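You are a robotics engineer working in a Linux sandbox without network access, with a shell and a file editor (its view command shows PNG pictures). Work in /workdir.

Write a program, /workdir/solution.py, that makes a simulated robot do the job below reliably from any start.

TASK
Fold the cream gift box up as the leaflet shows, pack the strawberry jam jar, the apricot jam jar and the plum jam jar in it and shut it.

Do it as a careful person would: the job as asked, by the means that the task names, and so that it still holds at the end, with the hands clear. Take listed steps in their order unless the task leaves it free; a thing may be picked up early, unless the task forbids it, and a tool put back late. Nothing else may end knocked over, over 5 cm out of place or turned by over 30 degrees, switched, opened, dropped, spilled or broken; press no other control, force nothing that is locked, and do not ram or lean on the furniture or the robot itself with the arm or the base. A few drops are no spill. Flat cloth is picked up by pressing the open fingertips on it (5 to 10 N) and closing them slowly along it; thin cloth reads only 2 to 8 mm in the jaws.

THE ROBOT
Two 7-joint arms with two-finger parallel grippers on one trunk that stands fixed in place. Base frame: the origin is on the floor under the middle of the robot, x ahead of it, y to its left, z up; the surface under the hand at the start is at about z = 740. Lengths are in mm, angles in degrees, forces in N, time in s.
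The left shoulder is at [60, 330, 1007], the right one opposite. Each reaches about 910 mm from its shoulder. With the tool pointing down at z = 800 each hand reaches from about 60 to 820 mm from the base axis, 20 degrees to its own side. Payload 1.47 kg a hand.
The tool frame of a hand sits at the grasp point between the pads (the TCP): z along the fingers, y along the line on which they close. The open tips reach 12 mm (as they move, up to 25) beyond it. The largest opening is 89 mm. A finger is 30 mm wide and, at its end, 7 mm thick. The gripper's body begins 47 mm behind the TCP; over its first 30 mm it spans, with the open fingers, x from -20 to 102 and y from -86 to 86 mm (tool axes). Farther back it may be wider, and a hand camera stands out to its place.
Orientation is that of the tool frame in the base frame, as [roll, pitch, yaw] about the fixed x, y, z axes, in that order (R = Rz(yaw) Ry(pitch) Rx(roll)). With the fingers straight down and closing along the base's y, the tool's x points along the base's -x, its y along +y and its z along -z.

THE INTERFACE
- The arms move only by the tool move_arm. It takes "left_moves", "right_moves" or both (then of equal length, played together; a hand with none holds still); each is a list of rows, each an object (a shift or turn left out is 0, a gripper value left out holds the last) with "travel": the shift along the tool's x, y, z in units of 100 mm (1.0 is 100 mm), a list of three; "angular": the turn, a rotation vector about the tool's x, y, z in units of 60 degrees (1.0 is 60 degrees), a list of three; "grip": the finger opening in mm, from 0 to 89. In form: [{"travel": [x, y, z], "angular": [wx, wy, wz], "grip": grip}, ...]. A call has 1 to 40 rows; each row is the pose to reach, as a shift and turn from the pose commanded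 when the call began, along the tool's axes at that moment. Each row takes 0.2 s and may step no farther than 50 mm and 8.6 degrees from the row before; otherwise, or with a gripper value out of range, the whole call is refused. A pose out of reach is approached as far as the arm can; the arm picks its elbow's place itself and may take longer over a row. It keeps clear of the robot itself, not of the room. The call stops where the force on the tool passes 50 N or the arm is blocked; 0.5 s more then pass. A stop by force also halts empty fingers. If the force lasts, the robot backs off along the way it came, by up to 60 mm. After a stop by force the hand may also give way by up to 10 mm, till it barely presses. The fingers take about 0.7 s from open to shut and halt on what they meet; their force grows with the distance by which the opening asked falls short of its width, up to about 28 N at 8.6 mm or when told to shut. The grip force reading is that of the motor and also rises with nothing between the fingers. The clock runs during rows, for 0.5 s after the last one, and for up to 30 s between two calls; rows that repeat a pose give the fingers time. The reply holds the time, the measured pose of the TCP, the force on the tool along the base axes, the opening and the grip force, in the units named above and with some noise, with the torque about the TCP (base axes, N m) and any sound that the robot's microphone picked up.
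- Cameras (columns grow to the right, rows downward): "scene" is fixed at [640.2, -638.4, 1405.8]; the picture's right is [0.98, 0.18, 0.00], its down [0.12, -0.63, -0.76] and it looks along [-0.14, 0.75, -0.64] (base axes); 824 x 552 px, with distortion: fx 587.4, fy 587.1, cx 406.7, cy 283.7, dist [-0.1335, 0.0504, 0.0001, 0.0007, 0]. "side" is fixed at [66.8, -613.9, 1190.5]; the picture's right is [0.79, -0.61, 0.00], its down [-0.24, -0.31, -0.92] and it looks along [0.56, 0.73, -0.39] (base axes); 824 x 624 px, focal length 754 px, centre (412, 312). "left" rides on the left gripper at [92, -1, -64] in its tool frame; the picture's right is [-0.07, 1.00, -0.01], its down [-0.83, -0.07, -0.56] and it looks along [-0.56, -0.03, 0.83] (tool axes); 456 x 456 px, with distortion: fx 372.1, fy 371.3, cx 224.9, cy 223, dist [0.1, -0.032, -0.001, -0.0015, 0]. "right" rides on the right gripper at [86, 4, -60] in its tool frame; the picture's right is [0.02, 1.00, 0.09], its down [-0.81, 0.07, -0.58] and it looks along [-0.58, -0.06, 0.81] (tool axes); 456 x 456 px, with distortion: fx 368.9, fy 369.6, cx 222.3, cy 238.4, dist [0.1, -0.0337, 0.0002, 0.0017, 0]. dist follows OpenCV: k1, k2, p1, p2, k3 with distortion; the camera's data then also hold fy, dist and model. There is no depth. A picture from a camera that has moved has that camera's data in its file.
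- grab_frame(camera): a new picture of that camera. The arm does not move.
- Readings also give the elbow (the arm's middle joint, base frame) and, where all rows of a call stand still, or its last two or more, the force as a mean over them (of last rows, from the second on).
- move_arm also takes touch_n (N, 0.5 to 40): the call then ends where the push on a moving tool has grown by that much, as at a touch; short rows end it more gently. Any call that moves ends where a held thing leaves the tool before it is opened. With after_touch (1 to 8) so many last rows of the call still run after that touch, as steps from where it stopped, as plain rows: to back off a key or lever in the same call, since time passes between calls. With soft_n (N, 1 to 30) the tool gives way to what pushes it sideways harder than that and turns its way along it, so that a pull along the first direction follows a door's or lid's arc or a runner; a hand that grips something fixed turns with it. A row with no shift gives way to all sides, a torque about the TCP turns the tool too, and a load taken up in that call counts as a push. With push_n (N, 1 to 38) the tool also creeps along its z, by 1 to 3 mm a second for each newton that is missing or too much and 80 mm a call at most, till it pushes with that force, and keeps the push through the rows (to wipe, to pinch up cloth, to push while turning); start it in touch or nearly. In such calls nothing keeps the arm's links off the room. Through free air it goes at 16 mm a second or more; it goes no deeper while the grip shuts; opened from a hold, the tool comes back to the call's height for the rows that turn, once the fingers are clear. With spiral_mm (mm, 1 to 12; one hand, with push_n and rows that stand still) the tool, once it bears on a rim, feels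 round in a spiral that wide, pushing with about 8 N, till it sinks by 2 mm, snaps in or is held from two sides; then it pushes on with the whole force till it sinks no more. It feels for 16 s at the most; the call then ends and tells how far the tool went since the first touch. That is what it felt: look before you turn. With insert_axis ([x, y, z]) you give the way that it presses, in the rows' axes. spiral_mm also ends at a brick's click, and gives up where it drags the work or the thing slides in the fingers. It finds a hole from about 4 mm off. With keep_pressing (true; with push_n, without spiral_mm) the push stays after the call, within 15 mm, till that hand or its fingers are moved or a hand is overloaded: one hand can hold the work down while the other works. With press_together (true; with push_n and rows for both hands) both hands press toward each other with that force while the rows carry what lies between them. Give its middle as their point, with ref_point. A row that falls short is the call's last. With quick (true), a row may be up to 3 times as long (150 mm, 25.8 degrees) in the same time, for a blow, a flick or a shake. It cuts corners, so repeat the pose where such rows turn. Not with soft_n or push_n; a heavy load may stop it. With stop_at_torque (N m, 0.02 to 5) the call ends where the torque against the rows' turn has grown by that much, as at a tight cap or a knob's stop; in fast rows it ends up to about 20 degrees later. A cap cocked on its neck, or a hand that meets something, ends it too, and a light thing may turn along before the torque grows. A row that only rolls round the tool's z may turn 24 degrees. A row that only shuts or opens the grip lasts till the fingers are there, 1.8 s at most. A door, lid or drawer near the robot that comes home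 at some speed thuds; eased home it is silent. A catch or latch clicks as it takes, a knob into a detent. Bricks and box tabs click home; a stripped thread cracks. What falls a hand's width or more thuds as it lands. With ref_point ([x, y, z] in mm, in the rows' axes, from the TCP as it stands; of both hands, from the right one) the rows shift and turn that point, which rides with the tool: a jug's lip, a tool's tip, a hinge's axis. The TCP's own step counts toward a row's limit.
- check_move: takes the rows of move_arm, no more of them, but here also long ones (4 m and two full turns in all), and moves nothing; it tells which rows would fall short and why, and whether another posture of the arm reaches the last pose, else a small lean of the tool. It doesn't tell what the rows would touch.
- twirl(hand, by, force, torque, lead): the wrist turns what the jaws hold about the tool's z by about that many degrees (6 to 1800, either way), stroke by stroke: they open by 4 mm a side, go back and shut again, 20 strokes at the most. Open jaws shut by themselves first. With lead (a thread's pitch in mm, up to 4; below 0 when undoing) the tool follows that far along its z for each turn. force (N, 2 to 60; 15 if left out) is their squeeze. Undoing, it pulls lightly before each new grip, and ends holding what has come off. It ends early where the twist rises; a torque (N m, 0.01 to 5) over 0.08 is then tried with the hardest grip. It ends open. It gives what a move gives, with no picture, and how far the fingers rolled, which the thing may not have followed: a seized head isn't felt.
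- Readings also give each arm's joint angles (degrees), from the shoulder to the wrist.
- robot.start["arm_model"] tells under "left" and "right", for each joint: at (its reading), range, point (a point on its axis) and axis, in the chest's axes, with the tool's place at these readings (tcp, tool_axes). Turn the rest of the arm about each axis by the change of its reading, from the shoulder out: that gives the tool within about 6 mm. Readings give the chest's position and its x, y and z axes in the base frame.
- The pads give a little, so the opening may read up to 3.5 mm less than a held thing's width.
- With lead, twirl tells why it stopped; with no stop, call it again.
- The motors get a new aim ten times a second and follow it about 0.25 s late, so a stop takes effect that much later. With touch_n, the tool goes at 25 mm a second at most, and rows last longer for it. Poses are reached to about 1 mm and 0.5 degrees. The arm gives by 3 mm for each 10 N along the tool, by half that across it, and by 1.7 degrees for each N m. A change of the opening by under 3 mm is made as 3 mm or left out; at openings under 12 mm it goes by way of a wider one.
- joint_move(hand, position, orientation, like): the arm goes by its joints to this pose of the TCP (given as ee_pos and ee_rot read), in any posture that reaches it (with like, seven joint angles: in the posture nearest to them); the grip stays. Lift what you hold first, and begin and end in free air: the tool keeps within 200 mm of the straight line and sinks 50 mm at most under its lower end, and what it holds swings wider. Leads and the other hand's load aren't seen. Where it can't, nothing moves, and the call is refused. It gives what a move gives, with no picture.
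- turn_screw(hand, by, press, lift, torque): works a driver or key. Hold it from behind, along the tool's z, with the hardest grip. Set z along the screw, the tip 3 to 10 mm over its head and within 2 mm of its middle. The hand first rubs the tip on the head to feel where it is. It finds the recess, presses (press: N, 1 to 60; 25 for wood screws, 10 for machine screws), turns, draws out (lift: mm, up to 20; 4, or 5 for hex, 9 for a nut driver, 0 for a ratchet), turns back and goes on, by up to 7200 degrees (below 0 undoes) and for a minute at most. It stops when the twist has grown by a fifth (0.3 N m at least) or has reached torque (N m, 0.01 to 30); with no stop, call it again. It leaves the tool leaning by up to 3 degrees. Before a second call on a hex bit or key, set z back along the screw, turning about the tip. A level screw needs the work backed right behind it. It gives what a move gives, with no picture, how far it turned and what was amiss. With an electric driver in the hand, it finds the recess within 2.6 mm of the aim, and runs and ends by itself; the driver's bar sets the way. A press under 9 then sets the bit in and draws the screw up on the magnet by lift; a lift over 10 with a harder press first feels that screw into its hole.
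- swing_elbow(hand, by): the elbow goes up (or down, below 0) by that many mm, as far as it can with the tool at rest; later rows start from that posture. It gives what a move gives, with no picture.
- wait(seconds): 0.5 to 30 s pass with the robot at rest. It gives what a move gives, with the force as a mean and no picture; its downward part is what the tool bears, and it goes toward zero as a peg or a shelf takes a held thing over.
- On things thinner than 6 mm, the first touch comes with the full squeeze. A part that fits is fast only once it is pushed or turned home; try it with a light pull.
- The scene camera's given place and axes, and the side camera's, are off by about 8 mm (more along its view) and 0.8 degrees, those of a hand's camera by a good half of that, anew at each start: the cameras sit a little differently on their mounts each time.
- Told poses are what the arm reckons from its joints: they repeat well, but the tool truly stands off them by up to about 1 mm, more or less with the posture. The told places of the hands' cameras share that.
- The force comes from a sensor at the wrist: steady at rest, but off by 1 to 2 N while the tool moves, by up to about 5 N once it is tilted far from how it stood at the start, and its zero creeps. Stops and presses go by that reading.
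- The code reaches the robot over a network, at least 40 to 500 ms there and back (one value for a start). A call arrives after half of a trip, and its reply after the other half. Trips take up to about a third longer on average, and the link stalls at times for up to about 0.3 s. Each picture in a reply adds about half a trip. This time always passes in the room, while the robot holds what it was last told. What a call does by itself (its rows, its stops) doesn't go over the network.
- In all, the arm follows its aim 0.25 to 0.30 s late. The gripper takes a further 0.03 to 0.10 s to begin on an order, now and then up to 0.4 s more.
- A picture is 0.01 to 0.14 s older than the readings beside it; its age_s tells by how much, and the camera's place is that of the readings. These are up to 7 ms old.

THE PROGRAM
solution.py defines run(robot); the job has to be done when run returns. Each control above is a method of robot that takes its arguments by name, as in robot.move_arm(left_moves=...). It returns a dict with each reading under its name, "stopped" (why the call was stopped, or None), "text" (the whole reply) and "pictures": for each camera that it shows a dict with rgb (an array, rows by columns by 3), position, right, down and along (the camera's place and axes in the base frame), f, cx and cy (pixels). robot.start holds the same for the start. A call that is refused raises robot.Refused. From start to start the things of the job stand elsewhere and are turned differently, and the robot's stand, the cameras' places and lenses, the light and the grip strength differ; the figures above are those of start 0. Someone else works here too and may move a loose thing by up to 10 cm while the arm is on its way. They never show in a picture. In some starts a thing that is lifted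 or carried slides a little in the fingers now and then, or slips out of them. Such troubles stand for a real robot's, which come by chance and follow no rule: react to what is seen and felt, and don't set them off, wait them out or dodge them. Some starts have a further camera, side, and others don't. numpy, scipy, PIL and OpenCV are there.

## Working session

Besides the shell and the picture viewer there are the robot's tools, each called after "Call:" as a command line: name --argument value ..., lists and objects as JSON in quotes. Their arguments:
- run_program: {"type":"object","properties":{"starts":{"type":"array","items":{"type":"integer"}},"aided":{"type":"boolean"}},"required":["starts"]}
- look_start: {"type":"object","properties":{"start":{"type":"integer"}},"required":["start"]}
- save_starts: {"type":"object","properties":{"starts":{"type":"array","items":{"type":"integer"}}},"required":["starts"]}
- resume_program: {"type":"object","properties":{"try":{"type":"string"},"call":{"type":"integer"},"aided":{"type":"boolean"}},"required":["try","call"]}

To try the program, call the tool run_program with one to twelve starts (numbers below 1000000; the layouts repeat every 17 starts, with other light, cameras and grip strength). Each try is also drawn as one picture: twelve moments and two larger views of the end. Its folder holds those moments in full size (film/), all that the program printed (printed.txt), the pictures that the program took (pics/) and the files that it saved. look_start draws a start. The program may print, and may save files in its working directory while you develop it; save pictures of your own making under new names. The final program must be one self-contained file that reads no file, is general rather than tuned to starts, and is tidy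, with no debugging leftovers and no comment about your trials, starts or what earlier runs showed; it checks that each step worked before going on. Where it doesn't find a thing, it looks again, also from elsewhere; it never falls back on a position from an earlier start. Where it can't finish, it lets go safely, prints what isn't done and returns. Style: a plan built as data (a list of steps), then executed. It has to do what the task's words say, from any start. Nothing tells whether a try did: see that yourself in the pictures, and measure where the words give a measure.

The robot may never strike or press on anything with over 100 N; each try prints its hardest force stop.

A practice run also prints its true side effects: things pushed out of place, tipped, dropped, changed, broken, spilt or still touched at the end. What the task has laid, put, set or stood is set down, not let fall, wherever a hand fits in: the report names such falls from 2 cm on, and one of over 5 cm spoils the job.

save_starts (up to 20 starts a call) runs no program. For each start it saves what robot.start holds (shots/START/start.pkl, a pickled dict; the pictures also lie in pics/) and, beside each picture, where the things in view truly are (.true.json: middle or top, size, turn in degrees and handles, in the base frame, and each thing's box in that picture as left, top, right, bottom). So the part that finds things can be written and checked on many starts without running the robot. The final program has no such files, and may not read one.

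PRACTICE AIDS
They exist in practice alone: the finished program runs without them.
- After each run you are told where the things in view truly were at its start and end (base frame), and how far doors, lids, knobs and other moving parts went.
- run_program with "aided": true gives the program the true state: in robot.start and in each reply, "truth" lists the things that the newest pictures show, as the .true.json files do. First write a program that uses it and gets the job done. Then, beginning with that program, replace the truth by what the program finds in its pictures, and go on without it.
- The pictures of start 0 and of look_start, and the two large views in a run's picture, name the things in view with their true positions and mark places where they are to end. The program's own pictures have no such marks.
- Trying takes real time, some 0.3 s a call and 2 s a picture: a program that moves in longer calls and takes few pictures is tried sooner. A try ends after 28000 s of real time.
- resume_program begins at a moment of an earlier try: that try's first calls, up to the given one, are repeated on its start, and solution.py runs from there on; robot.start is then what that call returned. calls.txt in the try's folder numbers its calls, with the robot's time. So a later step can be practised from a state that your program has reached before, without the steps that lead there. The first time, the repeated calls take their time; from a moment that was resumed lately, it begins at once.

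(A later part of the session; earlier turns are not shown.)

```bash
cd /workdir && cat src/g_fold.py
```

```text
# ---------------------------------------------------------------- steps: folding
# A crease springs back to about half of the angle that it was bent to, so each one is overbent.

FRONT, BACK = -1, 1
END_NAME = {FRONT: "front", BACK: "back"}
# For raising a wall: the hand's first tilt toward it, how far it is swung, and how far the ear flattens meanwhile.
WALL_SWING = {FRONT: (12, 57, 15), BACK: (28, 65, 0)}
PAD = 16
ARM_STIFFNESS = 2.2
LID_HINGE = vec(57.5, 59.3)
LID_PRESS_X = -35


def view_from_side(hands):
    hands.fly((200, 0, 110), FROM_SIDE, 60)


def view_from_front(hands):
    hands.fly((180, -80, 110), down(-100), 60)


def view_from_above(hands):
    job = hands.job
    job.travel({name: hands.pose(name, ((200, -20, 190), down(-20), 89), job.work_place) for name in hands.names})


def view_wings(hands):
    hands.fly((150, 25, 175), lean(FROM_MIDDLE, 0, 45), 50)


def hold_down(hands, x, opening, force):
    axes, spot = lean(FROM_SIDE, 0, 22), (PAD, 0, 0)
    hands.stop_pressing(50)
    hands.fly((x, 0, 55), axes, opening, spot)
    hands.touch(vec(x, 0, CARD), axes, opening, spot)
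    hands.press(force)
    hands.job.locate(hands.job.look())
    if np.linalg.norm(hands.tip(spot)[:2] - (x, 0)) > 8:
        raise Setback("the blank has moved")


def hold_inside(hands):
    """Nudge the lid back with the hand and press on the base between the raised walls."""
    hands.fly((60, -65, 85), FROM_SIDE, 30)
    hands.go([((60, -4, 85), FROM_SIDE, 30)], step=25)
    hands.touch(vec(60, -4, CARD), FROM_SIDE, 30)
    hands.press(22)


def leave_hold(hands, out):
    hands.stop_pressing(90)
    hands.shift((out, -20, 0))
    view_from_front(hands)


def hold_side_wall(hands, height):
    grip = Tip((89.8, -8, height), lean(FROM_FRONT, -90, hands.lean_needed((90, 0, 0), 8, 25)))
    hands.fly((100, -30, 85), grip.axes, 26)
    hands.go([((89.8, -12, 75), grip.axes, 26), grip._replace(opening=26)])
    hands.go([grip])
    hands.shift((0, 0, -2), step=1, rest=1)
    if hands.rig.pose(hands.name).opening < 6:
        raise Setback("the fingers missed the side wall")
    return grip


def leave_side_wall(hands):
    hands.shift((0, 0, 2), 26, rest=3)
    hands.shift((0, -12, 60))
    Hands(hands.job, *HANDS).fly((250, -60, 170), down(-85), 60)


def rub_up_edge(hands, edge, path, force=7):
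    """Push a pad against a cut edge that lies on the table and carry it up along a path of (in, up)."""
    def at(inward, up):
        return vec(edge[0] + PAD - inward, edge[1], up), FROM_SIDE

    hands.fly(*at(-9, 40))
    level = hands.touch(*at(-9, 0), otherwise=0.5) - 0.2
    unloaded, inward = hands.force()[0], force / ARM_STIFFNESS
    for _ in range(4):
        hands.go([at(inward, level)], step=3, rest=1)
        lacking = force - (hands.force()[0] - unloaded)
        if abs(lacking) < 1.8:
            break
        inward += lacking / ARM_STIFFNESS
    hands.go([at(inward + more, level + up) for more, up in path], step=7, rest=1)
    hands.go([at(-12, path[-1][1]), at(-12, path[-1][1] + 20)], step=12)


def bend_ear(hands, end):
    path = [(51 - 51 * cosd(a) + 2.5 * sind(a), 51 * sind(a) + 2.5 * cosd(a) - 2.5) for a in np.linspace(0, 45, 8)[1:]]
    rub_up_edge(hands, (140, 78 * end), path)
    view_from_side(hands)


def bend_side(hands):
    rub_up_edge(hands, (212, 0), [(0.6, 10), (3, 21), (6.5, 32), (11.5, 42), (21, 52)])
    hands.fly((230, -80, 90), down(-100), 60)


def raise_wall(hands, end):
    """Get a finger under the bent ear, pinch it and swing its wall up."""
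    tilt, top, flatten = WALL_SWING[end]
    axes = rot(EY, 45) @ lean(down(90 * end), 90 * end, tilt)
    grip = vec(107, 78 * end, 18.5)

    def under(point, opening=44):
        return point, axes, opening, (0, end * opening / 2, 0)

    def raised(by):
        on_ear = swung(grip, axes, (90, 0, CARD / 2), EY, flatten * by / top)
        return swung(*on_ear, (0, HALF_DEPTH * end, CARD / 2), end * EX, by)

    low = 8 + PAD * sind(tilt) * cosd(45)
    hands.fly(*under((150, 78 * end, 45)))
    hands.go([under((145, 78 * end, low)), under((130, 78 * end, low))]
             + [under(grip + (1.5, 0, -1.5), opening) for opening in (44, 34, 24, 14, 6)] + [(grip, axes)],
             step=12, rest=3)
    if hands.rig.pose(hands.name).opening < 0.5:
        raise Setback("the fingers missed the ear")
    hands.go([raised(by) for by in np.linspace(5, top, 13)], rest=1)
    point, turned = raised(top / 2)
    hands.go([raised(top * share) for share in (0.87, 0.75, 0.62, 0.5)]
             + [(point, turned, 30)] * 3 + [(point - 50 * turned[:, 2], turned, 30)])
    hands.shift((20, 0, 30))
    view_from_side(hands)


def push_until_hard(hands, pushing, spot):
    """Fold a wall on inward until it lies almost on the base."""
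    for angle in range(148, 190, 5):
        hands.go([pushing(angle)], step=3, rest=2)
        if np.linalg.norm(hands.force()) > 40 or hands.tip(spot)[2] < 13:
            return


def pad_on_flap(angle, length, overlap):
    """Where (out, up) from its hinge a pad's corner is that pushes a flap's rim to the angle."""
    if angle <= 90:
        return length * cosd(angle) + 1.5 * sind(angle), max(5, 1.5 + length * sind(angle) - overlap)
    return point_on_flap(angle, length - overlap)


def point_on_flap(angle, radius):
    """A point (out, up) of a flap's outer face."""
    return radius * cosd(angle) + 1.5 * sind(angle), 1.5 + radius * sind(angle) - 1.5 * cosd(angle)


def crease_back_wall(hands):
    """Pull the lid upright by its rim, then slide down behind it and overbend the back wall."""
    spot = (PAD, 0, 0)

    def at(x, out, up, tilt, opening):
        return (x, HALF_DEPTH + out, up), lean(FROM_FRONT, 90, tilt), opening, spot

    def pulling(angle):
        return at(32, *pad_on_flap(angle, 218, 25), np.interp(angle, (30, 70, 90, 110), (-15, 0, 0, 15)), 30)

    def pushing(angle, radius=53, x=0, opening=0):
        return at(x, *point_on_flap(angle, radius), np.interp(angle, (122, 137, 160), (25, 18, 10)), opening)

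    hands.fly((150, -20, 200), down(-110), 30)
    hands.fly(*at(32, 198, 165, -20, 30))
    hands.go([at(32, 211, 85, -15, 30)] + [pulling(angle) for angle in range(30, 111, 10)])
    hands.go([pushing(118, 130, 15, 30), pushing(120, 80), pushing(122), pushing(130), pushing(140)], step=20)
    push_until_hard(hands, pushing, spot)
    hands.go([pushing(150), pushing(135), pushing(125, 55), pushing(115, 130, 15), pulling(100), pulling(85),
              at(32, 16, 235, 0, 30)], rest=2)
    hands.fly((60, -100, 235), FROM_FRONT, 60)


def crease_front_wall(hands):
    """Push the front wall up by its rim and overbend it."""
    spot, x, start = (-PAD, 0, 0), -24, min(hands.box["front wall"], 90)

    def pushing(angle, away=0):
        out, up = pad_on_flap(angle, WALL_HEIGHT, np.interp(angle, (20, 45, 90, 130), (16, 10, 7, 8)))
        return (x, -HALF_DEPTH - out - away, up), lean(FROM_FRONT, -90, np.interp(angle, (90, 130), (0, 20))), 0, spot

    hands.fly((x, -125, 90), FROM_FRONT, 0, spot)
    hands.go([pushing(start, 10)] + [pushing(angle) for angle in np.linspace(start, 140, 16)], step=15)
    push_until_hard(hands, pushing, spot)
    hands.go([pushing(angle) for angle in range(150, 74, -15)] + [((x, -80, 75), FROM_FRONT, 0, spot)], rest=2)
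    hands.fly((150, -120, 110), FROM_FRONT, 60)


def fold_ear(hands, end):
    """Sweep the ear round its hinge from behind, and on until it lies almost against its wall."""
    outside = lean(FROM_FRONT, 0, 42)
    inside = lean(outside, -90, 14) if end == BACK else outside

    def at(x, inward, z=14, axes=outside):
        return (x, end * (57.5 - inward), z), axes

    hands.fly(*at(185, -60, 40))
    hands.go([at(160, -60), at(113, -60)], step=25)
    hands.go([at(116, -50), at(126, -34), at(131, -16), at(129, 0), at(123, 13), at(113, 24, 15), at(97, 32, 17, inside),
              at(80, 41, 18, inside), at(64, 38, 18, inside), at(59, 29, 18, inside)], step=14, rest=1)
    hands.go([at(62, 38, 22, inside), at(66, 40, 78, inside), ((165, -20, 85), outside)], step=25)


def raise_side(hands):
    """Slip a finger under the bent side panel and swing it upright."""
    def at(x, z):
        return (x, -2, z), lean(FROM_FRONT, 0, 40), 24, (0, -12, 0)

    def raised(angle, radius=104):
        return at(SIDE_HINGE + radius * cosd(angle), 1.5 + radius * sind(angle))

    hands.fly(*at(226, 40))
    hands.go([at(224, 6.5), at(212, 6.5), at(200, 7)] + [raised(angle) for angle in range(10, 101, 10)], step=20)
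    hands.go([raised(85), raised(70), raised(55), raised(50, 150)], step=30)
    hands.fly((205, -70, 130), down(-110), 60)


def astride(hands, inner, outer, z):
    """The fingers on either side of a side wall, with their inner faces at those X."""
    tilt = hands.lean_needed((60, 0, 0), 0, 15)
    return Tip(((inner + outer) / 2, -4, z + PAD * sind(tilt)), lean(FROM_FRONT, -90, tilt), outer - inner)


def roll_over(hands):
    """Push the raised side upright and its inner wall on over the ears."""
    tilt = hands.lean_needed((60, 0, 0), 0, 15)

    def pushing(x, z, opening=56):
        axes = lean(down(np.interp(x, (90, 200), (-90, -115))), -90, tilt)
        return (x, -4, z), axes, opening, (0, opening / 2 + 5, 0)

    def raising(angle):
        return pushing(SIDE_HINGE + 102 * cosd(angle), 1.5 + 102 * sind(angle), np.interp(angle, (45, 85), (16, 56)))

    def rolling(outer, roll):
        top = WALL_HEIGHT * heading(outer)[:2] + WALL_TOP * heading(outer + roll / 2)[:2]
        return pushing(*(top + point_on_flap(outer + roll, 45) + (SIDE_HINGE, PAD * sind(tilt))))

    hands.fly(*pushing(215, 120, 16))
    hands.go([pushing(215, 55, 16)] + [raising(angle) for angle in range(32, 93, 10)] + [rolling(87, 30)], step=20)
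    hands.go([rolling(85, roll) for roll in (45, 60, 75, 90)], step=7)


def catch_sprung_side(hands):
    """Push a side that was rolled before upright with one finger, and bring the other over its inner wall."""
    tilt = hands.lean_needed((60, 0, 0), 0, 15)

    def at(x, z, opening, slant=12):
        axes = lean(lean(down(-90 - 1.6 * slant), -90, tilt), 0, slant)
        return (x, -4 - slant, z + PAD * sind(tilt)), axes, opening, (0, -opening / 2, 0)

    hands.fly(*at(150, 85, 85))
    hands.go([at(150, 41, 85), at(130, 44, 85), at(117, 49, 85), at(112, 52, 62), at(105, 55, 52, 6)], step=10)


def draw_down(hands, pinch):
    """Pull the pinched walls down ever harder, bearing on the inner one, so that its tabs enter their slots."""
    clicks, level, offset = hands.rig.clicks, hands.tip()[2], vec(3, 0, -7)
    for _ in range(12):
        hands.go([pinch._replace(point=pinch.point + offset)], step=1.5, rest=2)
        force, sunk = hands.force(), level - hands.tip()[2]
        if hands.rig.clicks > clicks or np.linalg.norm(force) > 38 or sunk > 12 or offset[2] + sunk < -26:
            break
        offset += (*(force[:2] + (10, 0)) / 4, -3)
    hands.go([pinch._replace(point=pinch.point - (sunk + 3) * EZ)], step=2, rest=1)


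def roll_side(hands):
    """Roll the inner wall in, squeeze both walls together and press its tabs into their slots."""
    def go(places, **options):
        return hands.go([astride(hands, *place) for place in places], **options)

    job, rolled_before = hands.job, hands.name in hands.job.rolled
    (catch_sprung_side if rolled_before else roll_over)(hands)
    job.rolled.setdefault(hands.name, hands.rig.clicks)
    if go([(51, 104, 61), (52, 102, 53), (53, 100, 46), (57, 98, 33), (60, 98, 25), (63, 98, 17)][rolled_before:],
          step=4, rest=1, touch_n=15):
        raise Setback("the inner wall jammed")
    go([(67, 97, 16), (71, 96, 17), (75, 95.5, 18), (79, 95, 19), (83, 95, 20), (89.8, 89.8, 20)], step=1, rest=4)
    if not 7 < hands.rig.pose(hands.name).opening < 13:
        raise Setback("the inner wall did not come down")
    draw_down(hands, astride(hands, 89.8, 89.8, 20))
    go([(84.5, 99, 14)] * 5 + [(78, 102, z) for z in (18, 18, 80, 80)] + [(88, 88, 75)] * 3)
    go([(87, 87, 66), (87, 87, 56)], step=2, rest=1)
    hands.press(22)
    hands.stop_pressing(35)
    if hands.rig.clicks == job.rolled[hands.name]:
        raise Setback("the tabs did not click home")
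    view_from_front(hands)


def bend_wings(hands):
    """Pinch the wings of the upright lid from above and turn them forward."""
    axes, grip = lean(FROM_MIDDLE, 0, 22), vec(116, 54, 128)

    def turned(angle):
        return swung(grip, axes, (WING_HINGE, 54, 0), -EZ, angle)

    hands.fly((230, -30, 210), axes, 30)
    hands.fly((150, 54, 200), axes, 30)
    hands.go([(grip, axes, 30)])
    hands.go([(grip, axes)])
    hands.go([turned(angle) for angle in range(8, 97, 8)])
    point, axes_at_rest = turned(50)
    hands.go([turned(angle) for angle in range(90, 49, -8)] + [(point, axes_at_rest, 30)] * 3
             + [(point - 45 * axes_at_rest[:, 2], axes_at_rest, 30)])
    view_wings(hands)


def crease_wings(hands):
    """Take each wing and the lid between the fingers and close the wing onto the lid."""
    axes = lean(FROM_MIDDLE, 0, 55)

    def at(x, front, back):
        return (x, front, 126), axes, back - front, (PAD, (front - back) / 2, 0)

    def closed(angle, radius, back):
        return at(82.5 + radius * cosd(angle), 56 - radius * sind(angle), back)

    hands.fly(*at(140, 25, 70))
    hands.go([at(125, 27, 70), closed(50, 38, 68), closed(75, 37, 68), closed(100, 35, 66)], step=10)
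    hands.go([closed(120, 35, 65), closed(140, 34, 63), closed(160, 33, 61), at(50, 52, 60)], step=6, rest=2)
    hands.go([closed(150, 33, 62), closed(120, 35, 66), closed(95, 40, 68), at(110, 14, 70), at(130, 14, 70)], step=15)
    view_wings(hands)


def on_flap(lid, flap, along):
    """A point (Y, Z) of the tuck flap's outer face, or with a flap angle of 0 and along below 0, of the lid's."""
    hinge = LID_HINGE + LID_LENGTH * heading(90 + lid)[:2]
    return hinge + along * heading(90 + lid + flap)[:2] + 1.5 * heading(lid + flap)[:2]


def bend_flap(hands):
    """Press on the tuck flap's edge, always toward the lid's hinge, and carry it forward and down."""
    def on_edge(flap, away):
        edge = on_flap(min(flap / 5, 12), flap, FLAP_LENGTH)
        slant = azimuth_of(edge - LID_HINGE)
        return vec(0, *edge + away * heading(slant)[:2]), lean(down(-110), -90, 0.8 * (slant - 90))

    start = hands.box["tuck flap"] if hands.box["tuck flap"] > 15 else 0
    hands.fly((150, -40, 245), down(-110))
    hands.go([on_edge(start, 20)])
    offset = hands.touch(*on_edge(start, -1)) - on_edge(start, 0)[0][2]
    hands.go([on_edge(flap, offset) for flap in np.linspace(start, 104, 8)[1:]], step=5, rest=1)
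    hands.go([on_edge(flap, offset) for flap in (90, 75, 60)] + [on_edge(55, 15)])
    hands.shift((0, 0, 30))
    hands.fly((110, 0, 240), FROM_SIDE, 50)


def behind_wall(x, y, z):
    return (x, y, z), lean(down(102), 12, 62), 0, (-PAD, 0, 0)


def turn_box(hands):
    """If the box's back is out of the hand's reach, take the box by its side wall and turn it."""
    def reached(turn):
        return hands.reaches(behind_wall(90, 85, 45), hands.box.changed({"yaw": hands.box["yaw"] - SIGN[hands.name] * turn}))

    if reached(0):
        return
    turn = next((turn for turn in range(0, 40, 2) if reached(turn)), 40) + 3
    point, axes, _, _ = hold_side_wall(hands, 40)
    hands.go([swung(point, axes, (0, 0, 0), -EZ, angle) for angle in np.linspace(0, turn, 10)], rest=1)
    hands.job.box = hands.box.changed({"yaw": hands.box["yaw"] - SIGN[hands.name] * turn})
    leave_side_wall(hands)


def back_the_box(hands):
    """Set the fingertips behind the back wall, so that it can't give way."""
    hands.fly(*behind_wall(115, 88, 70))
    hands.go([behind_wall(90, 80, 45), behind_wall(45, 72, 38)])
    hands.go([behind_wall(45, 55.5, 38)], step=3)


def leave_back(hands):
    hands.shift((0, 17, 0), step=10)
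    hands.shift((70, 16, 40))
    hands.fly((200, 0, 170), FROM_SIDE, 60)


def tuck_in(hands):
    """With one finger on the flap and one on the lid, steer the flap in behind the front wall."""
    def steering(lid, flap, more=0):
        front = on_flap(lid, flap, 34)
        span = on_flap(lid, 0, -34) - heading(lid)[:2] - front
        tilt, opening = (azimuth_of(span), np.linalg.norm(span)) if azimuth_of(span) > 0 else (0, min(span[0], 50))
        return Tip(vec(LID_PRESS_X, front[0] + more, front[1]), lean(FROM_MIDDLE, -90, tilt), opening,
                   (0, -opening / 2, 0))

    first = steering(7, 56)
    hands.fly(*first._replace(point=first.point + 35 * EZ))
    unloaded, give = hands.force()[1], 0
    hands.go([first, steering(23, 62), steering(38, 68)], step=8)
    for lid, flap in ((47, 80), (52, 95), (55, 107), (60, 112), (65, 113), (70, 111), (74, 104)):
        hands.go([steering(lid, flap, give)], step=5, rest=2)
        give = np.clip(1.6 * (unloaded - hands.force()[1]) / ARM_STIFFNESS, 0, 7)


def shut_lid(hands):
    def pressing(lid, tilt):
        return (LID_PRESS_X, *on_flap(lid, 0, -34)), lean(FROM_MIDDLE, -90, tilt), 48, (0, 24, 0)

    if hands.box["lid"] < 72:
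        tuck_in(hands)
    else:
        hands.fly(*pressing(55, 20))
    for lid, tilt in ((76, 20), (80, 6), (86, -5), (91.5, -8)):
        hands.go([pressing(lid, tilt)], step=4, rest=1)
    hands.shift((0, 0, 40), step=10, rest=3)
    hands.shift((0, 0, 90))
    hands.fly((110, -70, 150), down(-100), 60)
```

```bash
cd /workdir && cat src/c_vision.py src/d_job.py
```

```text
# ---------------------------------------------------------------- pictures

ROBOT_FRONT = 170
TABLE_RIM = 12
TINT = np.float32([[1, 1, 0.12], [-1, 0, 0], [0, -1, 0]])
MOUNT_SPREAD = {False: vec(6, 6, 12, 0.7, 0.7, 0.7), True: vec(3, 3, 8, 0.4, 0.4, 0.4)}


def robot_spheres(rig, camera):
    """Spheres that cover what the camera can see of the robot."""
    spheres = []
    for hand in HANDS:
        spheres += list(hand_spheres(rig.pose(hand), [] if hand == camera else HAND_BODY))
        if hand != camera:
            joints = rig.arms[hand].forward(rig.joints(hand))[2]
            links = [(joints[0] - 267 * EZ, joints[0], 70), (joints[0], joints[3], 85),
                     (joints[3], joints[4], 95), (joints[4], joints[6], 65)]
            spheres += [(*point, radius) for a, b, radius in links for point in np.linspace(a, b, 5)]
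    return np.array(spheres)


class View:
    """A picture and its camera, whose mount is corrected by a shift and a turn."""

    def __init__(self, camera, picture, spheres, mount):
        self.camera, self.picture, self.spheres, self.mount = camera, picture, spheres, mount
        self.rgb = np.asarray(picture["rgb"], np.float32)
        self.told_axes = Rotation.from_matrix(
            np.column_stack([picture[key] for key in ("right", "down", "along")])).as_matrix()
        self._slopes = {}

    @property
    def eye(self):
        return self.picture["position"] + self.told_axes @ self.mount[:3]

    def project(self, points, nudge=np.zeros(6)):
        """Pixels of points in the base frame; points out of view fall outside the picture."""
        axes = self.told_axes @ cv2.Rodrigues(np.radians(self.mount[3:] + nudge[3:]))[0]
        eye = self.eye + self.told_axes @ nudge[:3]
        x, y, z = np.moveaxis((points - eye.astype(points.dtype)) @ axes.astype(points.dtype), -1, 0)
        z = np.maximum(z, 1)
        x, y = x / z, y / z
        k1, k2, p1, p2, k3 = map(float, self.picture.get("dist", [0] * 5))
        r = np.minimum(x * x + y * y, 1.2)
        u = x * k + 2 * p1 * x * y + p2 * (r + 2 * x * x)
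        v = y * k + p1 * (r + 2 * y * y) + 2 * p2 * x * y
        f = float(self.picture["f"])
        return np.stack([f * u + self.picture["cx"], float(self.picture.get("fy", f)) * v + self.picture["cy"]], -1)

    def shows(self, points):
        """Which points are in the picture and not behind the robot."""
        pixels = self.project(points)
        seen = np.all((pixels > 3) & (pixels < vec(*self.rgb.shape[1::-1]) - 4), axis=-1)
        rays = points - self.eye
        lengths = np.sum(rays * rays, axis=-1)
        for *centre, radius in self.spheres:
            centre = centre - self.eye
            along = rays @ centre
            share = np.clip(along / lengths, 0, 1)
            seen &= centre @ centre - 2 * share * along + share * share * lengths > radius * radius
        return seen

    def slopes(self, blur):
        """The gradient of the picture's paleness; with blur, its strength is evened out first."""
        if blur not in self._slopes:
            paleness = self.rgb @ np.float32([0, 0.3, 0.7]) + 12
            slope = np.dstack(np.gradient(cv2.GaussianBlur(paleness, (0, 0), 0.7 + blur / 6))[::-1])
            slope /= cv2.GaussianBlur(paleness, (0, 0), 8)[..., None]
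            if blur:
                slope = cv2.GaussianBlur(slope / (np.linalg.norm(slope, axis=2, keepdims=True) + 0.04), (0, 0), blur)
            self._slopes[blur] = slope
        return self._slopes[blur]


def sample(image, pixels):
    """The image's values at pixels, for an array of pixels of two or three dimensions."""
    grid = np.asarray(pixels, np.float32).reshape(-1, *pixels.shape[-2:])
    values = cv2.remap(image, grid, None, cv2.INTER_LINEAR)
    return values.reshape(pixels.shape[:-1] + image.shape[2:])


Outline = namedtuple("Outline", "index points pixels normals signed")


def visible_outline(model, view, whole=False):
    """The cut edges that a view shows. Those that are signed must be darker on the outside."""
    points, normals, faces = model.cut_edges(view.eye)
    sight, tangents = unit(view.eye - points), np.cross(normals, faces)
    pixels = view.project(points)
    across = unit((view.project(points + tangents) - pixels) @ [[0, -1], [1, 0]] + 1e-9)
    lying = (points[:, 2] < model["z"] + 2 * CARD) & (faces[:, 2] > 0.9)
    signed = lying | (np.sum(normals * sight, axis=1) > 0.25)
    shown = (np.abs(np.sum(tangents * sight, axis=1)) < 0.9) & (np.sum(faces * sight, axis=1) > 0.15)
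    if not whole:
        shown &= view.shows(points) & ~model.hides(view.eye, points)
    index = np.flatnonzero(shown)
    return Outline(index, points[index], pixels[index], across[index], signed[index])


def edge_response(view, outline, blur, pixels):
    slope = sample(view.slopes(blur), pixels)
    across = -(slope[..., 0] * outline.normals[:, 0] + slope[..., 1] * outline.normals[:, 1])
    along = slope[..., 0] * outline.normals[:, 1] - slope[..., 1] * outline.normals[:, 0]
    return np.where(outline.signed, across, np.abs(across)) - 0.5 * np.abs(along)


def match_edges(view, outline, window):
    """For each point, how many pixels outward the likeliest edge lies, and how clear it is (0 to 1)."""
    offsets = np.arange(-window - 0.5, window + 0.6, 0.5)
    response = edge_response(view, outline, 0, outline.pixels + offsets[:, None, None] * outline.normals)
    response = ndimage.gaussian_filter1d(response, 1, axis=0, mode="nearest")
    before, here, after = response[:-2], response[1:-1], response[2:]
    peaks = np.where((here >= before) & (here > after), np.maximum(here, 0), 0)
    best = np.argmax(peaks / (1 + (offsets[1:-1, None] / window) ** 2), axis=0), np.arange(peaks.shape[1])
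    fraction = (after - before)[best] / (2 * np.maximum((2 * here - before - after)[best], 1e-9))
    return offsets[1:-1][best[0]] + 0.5 * np.clip(fraction, -1, 1), np.clip(peaks[best] / 0.03 - 0.3, 0, 1)


def search_place(model, views, reach, turn, step):
    """The place and yaw within reach of the model's at which its outline matches best."""
    offsets = np.arange(-(reach // step), reach // step + 1) * step
    shifts = np.float32([(x, y, 0) for x in offsets for y in offsets])
    blur, best = round(0.6 * step), (-np.inf, model)
    for yaw in model["yaw"] + np.linspace(-turn, turn, 2 * round(2.4 * turn / step) + 1):
        turned, scores = model.changed({"yaw": yaw}), np.zeros(len(shifts))
        for view in views:
            outline = visible_outline(turned, view, whole=reach > 150)
            outline = Outline(*(field[::max(1, round(step / 2.5))] for field in outline))
            if len(outline.index):
                pixels = view.project(outline.points.astype(np.float32) + shifts[:, None])
                scores += edge_response(view, outline, blur, pixels).sum(axis=1)
        if scores.max() > best[0]:
            x, y, _ = model.origin + shifts[scores.argmax()]
            best = scores.max(), turned.changed({"x": x, "y": y})
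    return best[1]


def outline_support(model, view):
    """How well a view bears the outline out. Edges that are a little off or of the wrong sign count in part."""
    outline = visible_outline(model, view)
    if not len(outline.index):
        return 0
    slack = np.clip(view.picture["f"] / np.linalg.norm(outline.points - view.eye, axis=1), 1, 3)
    near = outline.pixels + np.outer((-1, 0, 1), slack)[..., None] * outline.normals
    loose = edge_response(view, outline._replace(signed=False), 1, near).max(axis=0)
    return np.sum(loose + 0.5 * edge_response(view, outline, 1, outline.pixels) - 0.3)


def search_fold(box, views, panel, angles):
    """The box with one panel at that of the angles at which it matches best. What hangs on it may have sprung back."""
    def score(folded):
        return sum(outline_support(folded, view) for view in views) - min(3, abs(folded[panel] - box[panel]) / 8)

    options = [{panel: angle} for angle in angles]
    if panel == "lid":
        options += [{panel: angle, "tuck flap": flap} for angle in angles[angles < 66] for flap in (44, 51, 58, 65)]
    for side in HANDS:
        if panel == f"{side} outer wall" and box[f"{side} inner wall"] > 85:
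            options += [{panel: angle, f"{side} wall top": 44, f"{side} inner wall": 65} for angle in range(44, 61, 2)]
    return max(map(box.changed, options), key=score)


def fit(model, views, spreads, cameras=(), windows=(8, 5, 3, 2, 2)):
    """Fit the model's values named in spreads, and the mounts of the cameras, to the edges in the views."""
    names, start = list(spreads), model
    mounts = {view.camera: view.mount for view in views if view.camera in cameras}
    spread = np.concatenate([list(spreads.values())] + [MOUNT_SPREAD[camera in HANDS] for camera in mounts])
    for window in windows:
        nudged, rows = [model.changed({name: model[name] + 0.1}) for name in names], []
        for view in views:
            outline = visible_outline(model, view)
            if len(outline.index) < 5:
                continue
            moved = [view.project(other.cut_edges(view.eye)[0][outline.index]) for other in nudged]
            moved += [view.project(outline.points, nudge * (camera == view.camera))
                      for camera in mounts for nudge in 0.1 * np.eye(6)]
            slopes = 10 * np.sum((np.array(moved) - outline.pixels) * outline.normals, axis=2)
            rows.append(np.column_stack([*match_edges(view, outline, window), slopes.T]))
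        if not rows:
            break
        rows = np.vstack(rows)
        drift = np.concatenate([[model[name] - start[name] for name in names], *mounts.values()])
        step = robust_step(rows[:, 2:], rows[:, 0], rows[:, 1], window / 3.5, drift, spread)
        model = model.changed({name: model[name] + change for name, change in zip(names, step)})
        for mount, change in zip(mounts.values(), step[len(names):].reshape(-1, 6)):
            mount += change
    return model


def robust_step(slopes, misses, weights, scale, drift, spread):
    """Least squares that discounts outliers and keeps each value near its start."""
    step = np.zeros(len(spread))
    for _ in range(5):
        weighted = slopes.T * weights / (1 + ((misses - slopes @ step) / scale) ** 2) / max(1, scale) ** 2
        step = np.linalg.solve(weighted @ slopes + np.diag(spread ** -2.0), weighted @ misses - drift / spread ** 2)
    return step


def agreement(model, views):
    """How many outline points the views show, and the share of them that lie on an edge."""
    hits = [np.zeros(0)]
    for view in views:
        outline = visible_outline(model, view)
        if len(outline.index):
            offset, clarity = match_edges(view, outline, 2)
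            hits.append(clarity * (np.abs(offset) < 1.5))
    hits = np.concatenate(hits)
    return len(hits), hits.sum() / max(1, len(hits))


def aim_camera(model, views, camera):
    """Turn a camera's mount until the outline falls roughly on the model's edges in its pictures."""
    views = [view for view in views if view.camera == camera]
    shifts = np.float32([(u, v) for u in range(-26, 27, 2) for v in range(-26, 27, 2)])
    scores = -0.02 * np.sum(shifts ** 2, axis=1)
    for view in views:
        outline = visible_outline(model, view)
        if len(outline.index):
            scores += edge_response(view, outline, 3, outline.pixels + shifts[:, None]).sum(axis=1)
    u, v = np.degrees(shifts[scores.argmax()] / views[0].picture["f"])
    views[0].mount[3:5] += v, -u


def level_grid(centre, reach, cell):
    offsets = np.arange(-reach, reach, cell) + cell / 2
    return np.float32(centre + np.stack(np.meshgrid(offsets, offsets, [0], indexing="ij"), -1)[:, :, 0])


def top_view(view, grid, box=None):
    """The picture laid on a level grid of points, and where it shows them."""
    points = grid[2::4, 2::4]
    shown = view.shows(points)
    if box:
        shown &= ~box.hides(view.eye, points.reshape(-1, 3)).reshape(shown.shape)
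    return sample(view.rgb, view.project(grid)), cv2.resize(np.float32(shown), grid.shape[:2]) > 0.9


def ring_score(image, radius):
    """From -1 to 1: how evenly the image falls off outward on a circle about each pixel."""
    slopes = np.array(np.gradient(cv2.GaussianBlur(image, (0, 0), 0.7)))
    slopes /= np.hypot(np.linalg.norm(slopes, axis=0), 0.1)
    offsets = np.mgrid[-12:13, -12:13]
    distance = np.linalg.norm(offsets, axis=0) + 1e-6
    ring = np.exp(-(distance - radius) ** 2)
    kernels = offsets * ring / distance / ring.sum()
    return -sum(cv2.filter2D(slope, -1, kernel) for slope, kernel in zip(slopes, kernels))


def find_jars(views, box, like, reach):
    """Up to three jars like the given one and within reach of it: white lid labels with a coloured dot."""
    cell = 2
    grid = level_grid(like.origin, reach, cell)
    total, weight = np.zeros(grid.shape[:2]), np.full(grid.shape[:2], min(0.15, 0.03 * len(views)))
    for view in views:
        rgb, shown = top_view(view, grid, box)
        whiteness = np.log(rgb[..., 2] + 15) - 0.5 * np.log(rgb[..., 0] + 15)
        radius = LABEL_SHARE * like["width"] / cell
        label = np.max([ring_score(whiteness, size * radius) for size in (0.88, 0.95, 1.02)], axis=0)
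        dot = ndimage.maximum_filter(-ring_score(whiteness, 0.145 * like["width"] / cell), 7)
        trust, slack = (1, 3) if view.camera in HANDS else (0.4, 7)
        score, shown = np.minimum(label, dot + 0.15), ndimage.minimum_filter(shown, 11)
        total += trust * shown * (0.15 * score + 0.85 * ndimage.maximum_filter(score, slack))
        weight += trust * shown
    scores, jars = total / weight, []
    while len(jars) < 3 and scores.max() > 0.55:
        x, y, _ = centre = grid.reshape(-1, 3)[scores.argmax()]
        jars.append(like.changed({"x": float(x), "y": float(y)}))
        scores[np.linalg.norm(grid - centre, axis=2) < 35] = 0
    return jars


class Table:
    """The bare part of the table's top, found by its colour beside the flat blank, and its front edge."""

    CELL, REACH = 5, 800

    def __init__(self, views, box, jars):
        self.grid = grid = level_grid(box.origin, self.REACH, self.CELL)
        covered = box.hides(box.origin + 1e5 * EZ, grid.reshape(-1, 3), margin=8).reshape(grid.shape[:2])
        beside = ndimage.binary_dilation(covered, iterations=6) & ~covered
        wood = self._like_colour(views, beside) & ~covered
        for jar in jars:
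            covered |= np.linalg.norm((grid - jar.origin)[..., :2], axis=2) < 45
        wood = ndimage.binary_opening(wood, iterations=2)
        parts, _ = ndimage.label(ndimage.binary_closing(wood | covered, iterations=1))
        bare = ndimage.binary_fill_holes(parts == parts[len(grid) // 2, len(grid) // 2])
        self.normal, self.edge = self._front_edge(grid[bare & wood])
        free = (bare | (self.depth(grid) < 25)) & (grid[..., 0] > ROBOT_FRONT)
        self.room = self.CELL * ndimage.distance_transform_edt(ndimage.binary_closing(free, iterations=6))

    def _like_colour(self, views, reference):
        votes = np.zeros(reference.shape)
        for camera in {view.camera for view in views}:
            tops = [top_view(view, self.grid) for view in views if view.camera == camera]
            tints = [np.log(cv2.GaussianBlur(rgb, (0, 0), 0.7) + 5) @ TINT for rgb, _ in tops]
            samples = np.vstack([tint[shown & reference] for tint, (_, shown) in zip(tints, tops)])
            if len(samples) > 100:
                for tint, (_, shown) in zip(tints, tops):
                    alike = np.linalg.norm(tint - np.median(samples, axis=0), axis=2) < 0.17
                    votes += shown * (alike - 0.45)
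        return votes > 0

    @staticmethod
    def _front_edge(cells):
        """The line that faces the robot and at which the cells begin most abruptly."""
        lines = []
        for azimuth in range(-70, 71):
            before = np.cumsum(np.histogram(cells @ heading(azimuth), 1000, (0, 1000))[0])
            rise = before[40:] - 3 * before[20:-20] + 2 * before[:-40]
            lines.append((rise.max(), azimuth, rise.argmax() + 20))
        _, azimuth, distance = max(lines)
        return heading(azimuth), distance - TABLE_RIM

    def depth(self, points):
        """How far points lie behind the front edge."""
        return points @ self.normal - self.edge

    def clearance(self, points):
        """How far points lie from anything that stands on or by the table."""
        cells = np.round((points - self.grid[0, 0])[..., :2] / self.CELL).astype(int).clip(0, len(self.grid) - 1)
        return self.room[cells[..., 0], cells[..., 1]]


# ---------------------------------------------------------------- what is known, and the hands at the box

Tip = namedtuple("Tip", "point axes opening spot", defaults=(0, (0, 0, 0)))
Tip.__doc__ = "A hand in the box frame. The spot, in tool axes from the middle of the fingertips, is at the point."

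MIRROR_X, MIRROR_Y = np.diag([-1.0, 1, 1]), np.diag([1.0, -1, 1])
FROM_FRONT, FROM_SIDE, FROM_MIDDLE = down(-90), down(0), down(180)
EASY_REACH = 670
BERTH = 18
TABLE_REACH = 680

# Each round of looking: x, y to the hand's own side, and the camera's azimuth for the right hand.
SURVEYS = [[(450, 190, 140), (470, 190, 90), (500, 200, 0)],
           [(560, 300, -70), (620, 260, 0), (600, 220, 70), (560, 220, 140)]]


class Job:
    """The robot and all that it has found out."""

    def __init__(self, robot):
        self.robot, self.rig = robot, Rig(robot, robot.start)
        self.mounts = {camera: np.zeros(6) for camera in robot.start["pictures"]}
        self.box = self.table = self.work_place = self.carry = None
        self.jars, self.packed, self.presses, self.rolled = [], [], {}, {}

    def travel(self, goals, load=None):
        """Take the hands to their goals, over or round the box and the jars. One of these may be the load."""
        things = cKDTree(np.vstack([thing.surface() for thing in (self.box, *self.jars, *self.packed) if thing is not load]))
        body = HAND_BODY + ([(0, 0, 26, 28)] if load else [])

        def cost(hand, path):
            poses = [row[hand] for row in self.rig.interpolate({hand: [self.rig.aim[hand]] + path}, 15, 12)]
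            spheres = np.array([hand_spheres(pose, body) for pose in poses])
            centres, radii = (spheres[1:, :, :3] + spheres[:-1, :, :3]) / 2, spheres[0, :, 3]
            crowding = (np.maximum(BERTH + radii - things.query(centres, distance_upper_bound=80)[0], 0) ** 2
                        + 0.1 * np.maximum(radii - self.table.clearance(centres), 0) ** 2)
            return np.sum(np.max((crowding + 3) * np.linalg.norm(np.diff(spheres, axis=0), axis=2), axis=1))

        def detour(hand, path):
            options = [self._bent_path(hand, path, height, aside)
                       for height in (0, 100, 140, 190, 270) for aside in (-500, 210, 250, 290)]
            return min([path] + [option for option in options if option], key=lambda option: cost(hand, option))

        self.rig.travel(goals, load is not None, detour)

    def _bent_path(self, hand, path, height, aside):
        """The path with its middle part at least that high and that far to the hand's side of the box."""
        start, goal, side = self.rig.aim[hand], path[-1], vec(SIGN[hand], 1, 1)
        a, b = (self.box.to_base(side * np.maximum(side * self.box.from_base(end.position), (aside, -np.inf, height)))
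                for end in (start, goal))
        if np.allclose([a, b], [start.position, goal.position], atol=5):
            return None
        middle = [pose._replace(position=point) for pose, point in zip([start] + path, np.linspace(a, b, len(path) + 1))]
        return middle[:1] + middle + middle[-1:] + [goal]

    def nearer_hand(self, point):
        return min(HANDS, key=lambda hand: np.linalg.norm(point - self.rig.arms[hand].shoulder))

    def view(self, camera, picture):
        return View(camera, picture, robot_spheres(self.rig, camera), self.mounts[camera])

    def look(self, cameras=None):
        self.rig.settle()
        return [self.view(camera, self.robot.grab_frame(camera=camera)["pictures"][camera])
                for camera in cameras or self.mounts]

    def locate(self, views, expected=None, unsure=(), search=0):
        """Find the box anew. The expected folds have just been made; the unsure ones are searched widely."""
        expected = expected or {}
        spreads = {"x": 4, "y": 4, "yaw": 1.5}
        guess = self.box.changed(expected)
        spreads.update({panel: 6 if panel in expected else 2 for panel in [*guess.loose_panels(), *unsure]})

        def refined(box):
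            box = fit(box, views, spreads, windows=(8, 5))
            for panel in unsure:
                ends = self.box[panel], expected[panel], expected[panel] / 2
                box = search_fold(box.changed({panel: expected[panel]}), views, panel,
                                  np.arange(min(ends) - 10, 92 if panel == "lid" else max(ends) + 25, 2))
            return fit(box, views, spreads, windows=(5, 3, 2, 2))

        box = refined(search_place(guess, views, search, search / 3, 5) if search else guess)
        for reach, turn, step in ((20, 5, 4), (120, 30, 8)):
            if agreement(box, views)[1] < 0.55:
                moved = refined(search_place(search_place(guess, views, reach, turn, step), views, 9, 4, 3))
                if agreement(moved, views)[1] > agreement(box, views)[1] + 0.12:
                    box = moved
        self.box = box.changed({panel: expected[panel] for panel in unsure
                                if panel not in guess.loose_panels() and box[panel] > expected[panel] - 12})

    def find_jar_again(self, jar, views, reach=160):
        """The jar where it stands now, or None."""
        others = [other.origin for other in self.jars + self.packed if other is not jar]
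        found = [seen for seen in find_jars(views, self.box, jar, reach)
                 if self.table.depth(seen.origin) > 0 and all(np.linalg.norm(seen.origin - other) > 20 for other in others)]
        if not found:
            return None
        nearest = min(found, key=lambda seen: np.linalg.norm(seen.origin - jar.origin))
        return fit(nearest, views, {"x": 5, "y": 5, "z": 1, "width": 1}, windows=(8, 5, 3, 2))

    def track_jars(self, views):
        """Note the new places of jars that have been moved."""
        for index, jar in enumerate(self.jars):
            seen = self.find_jar_again(jar, views)
            if seen and np.linalg.norm(seen.origin - jar.origin) > 20:
                self.jars[index] = jar.changed({"x": seen["x"], "y": seen["y"]})

    def look_around(self, stops):
        """Pictures of the whole table, from high above it."""
        views = []
        for x, y, azimuth in stops:
            goals = {hand: Pose(vec(x, -SIGN[hand] * y, 1060), down(SIGN[hand] * azimuth), 89) for hand in HANDS}
            (self if self.table else self.rig).travel(goals)
            views += self.look(HANDS)
        return views + self.look([camera for camera in self.mounts if camera not in HANDS])


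class Hands:
    """One hand, or both as mirror images, driven in the box frame."""

    def __init__(self, job, *names):
        self.job, self.rig, self.names, self.name = job, job.rig, names, names[0]

    @property
    def box(self):
        return self.job.box

    def exact_pose(self, name, tip, box):
        point, axes, opening, spot = Tip(*tip)
        if name == LEFT:
            point, axes, spot = MIRROR_X @ point, MIRROR_X @ axes @ MIRROR_Y, MIRROR_Y @ spot
        axes = box.axes @ axes
        return Pose(box.to_base(point) - axes @ (spot + finger_reach(opening) * EZ), axes, opening)

    def pose(self, name, tip, box=None):
        box = box or self.box
        return self.rig.arms[name].reaching(self.exact_pose(name, tip, box), box.to_base(vec(*tip[0]) * (SIGN[name], 1, 1)))

    def reaches(self, tip, box):
        return self.rig.arms[self.name].stretch(*self.exact_pose(self.name, tip, box)[:2]) < FULL_STRETCH

    def tip(self, spot=(0, 0, 0)):
        """Where the spot of the fingertips is measured to be."""
        position, axes, opening = self.rig.pose(self.name)
        offset = vec(*spot) * (1, SIGN[self.name], 1) + finger_reach(opening) * EZ
        return self.box.from_base(position + axes @ offset) * (SIGN[self.name], 1, 1)

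    def force(self):
        return self.rig.force(self.name) @ self.box.axes * (SIGN[self.name], 1, 1)

    def lean_needed(self, point, least, most):
        """How far the hand has to lean toward the front to reach the point with ease."""
        distance = np.linalg.norm((self.pose(self.name, (point, FROM_FRONT)).position - self.rig.arms[self.name].shoulder)[:2])
        return np.interp(distance, (EASY_REACH - 130, EASY_REACH + 20), (least, most))

    def _move(self, paths, options):
        for name in self.names:
            self.job.presses.pop(name, None)
        stopped = self.rig.move(paths, **options)
        if stopped and "touch_n" not in options:
            raise Setback(stopped)
        return bool(stopped)

    def go(self, tips, **options):
        """Follow the tips. With touch_n, returns whether something was touched."""
        return self._move({name: [self.pose(name, tip) for tip in tips] for name in self.names}, options)

    def fly(self, *tip):
        self.job.travel({name: self.pose(name, tip) for name in self.names})

    def shift(self, by, opening=None, **options):
        paths = {}
        for name in self.names:
            aim = self.rig.aim[name]
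            paths[name] = [Pose(aim.position + self.box.axes @ (vec(*by) * (SIGN[name], 1, 1)), aim.axes,
                                aim.opening if opening is None else opening)]
        return self._move(paths, options)

    def touch(self, point, axes, opening=0, spot=(0, 0, 0), otherwise=None):
        """Come down on a surface near the point's height, and return its true height."""
        self.go([(point + 4.5 * EZ, axes, opening, spot)], rest=1)
        if self.go([(point - 6 * EZ, axes, opening, spot)], step=1.3, touch_n=2):
            return self.tip(spot)[2]
        if otherwise is None:
            raise Setback("the fingers found nothing to touch")
        self.go([((*point[:2], otherwise), axes, opening, spot)], rest=1)
        return otherwise

    def press(self, force):
        """Press down and keep on; the hand is drawn in by as much as the arm bends out."""
        aim = self.rig.aim[self.name]
        inward = 0.15 * force * unit((self.rig.arms[self.name].shoulder - aim.position) * (1, 1, 0))
        self._move({self.name: [aim._replace(position=aim.position + inward)]},
                   dict(step=0.04 * force, rest=4, push_n=force, keep_pressing=True, insert_axis=(-aim.axes[2]).tolist()))
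        self.job.presses[self.name] = force

    def back_off(self):
        """Let go of what the hands pinch and draw them back."""
        poses = {name: self.rig.pose(name) for name in self.names}
        self._move({name: [pose._replace(opening=pose.opening + 10)] * 4 for name, pose in poses.items()}, {})
        self._move({name: [Pose(position + 40 * (EZ - axes[:, 2]), axes, min(opening + 10, 89))]
                    for name, (position, axes, opening) in poses.items()}, dict(step=15))

    def stop_pressing(self, rise):
        if self.name in self.job.presses:
            self.shift((0, 0, rise), step=20, rest=1)
            self.rig.adopt_measured_pose(self.name)
```

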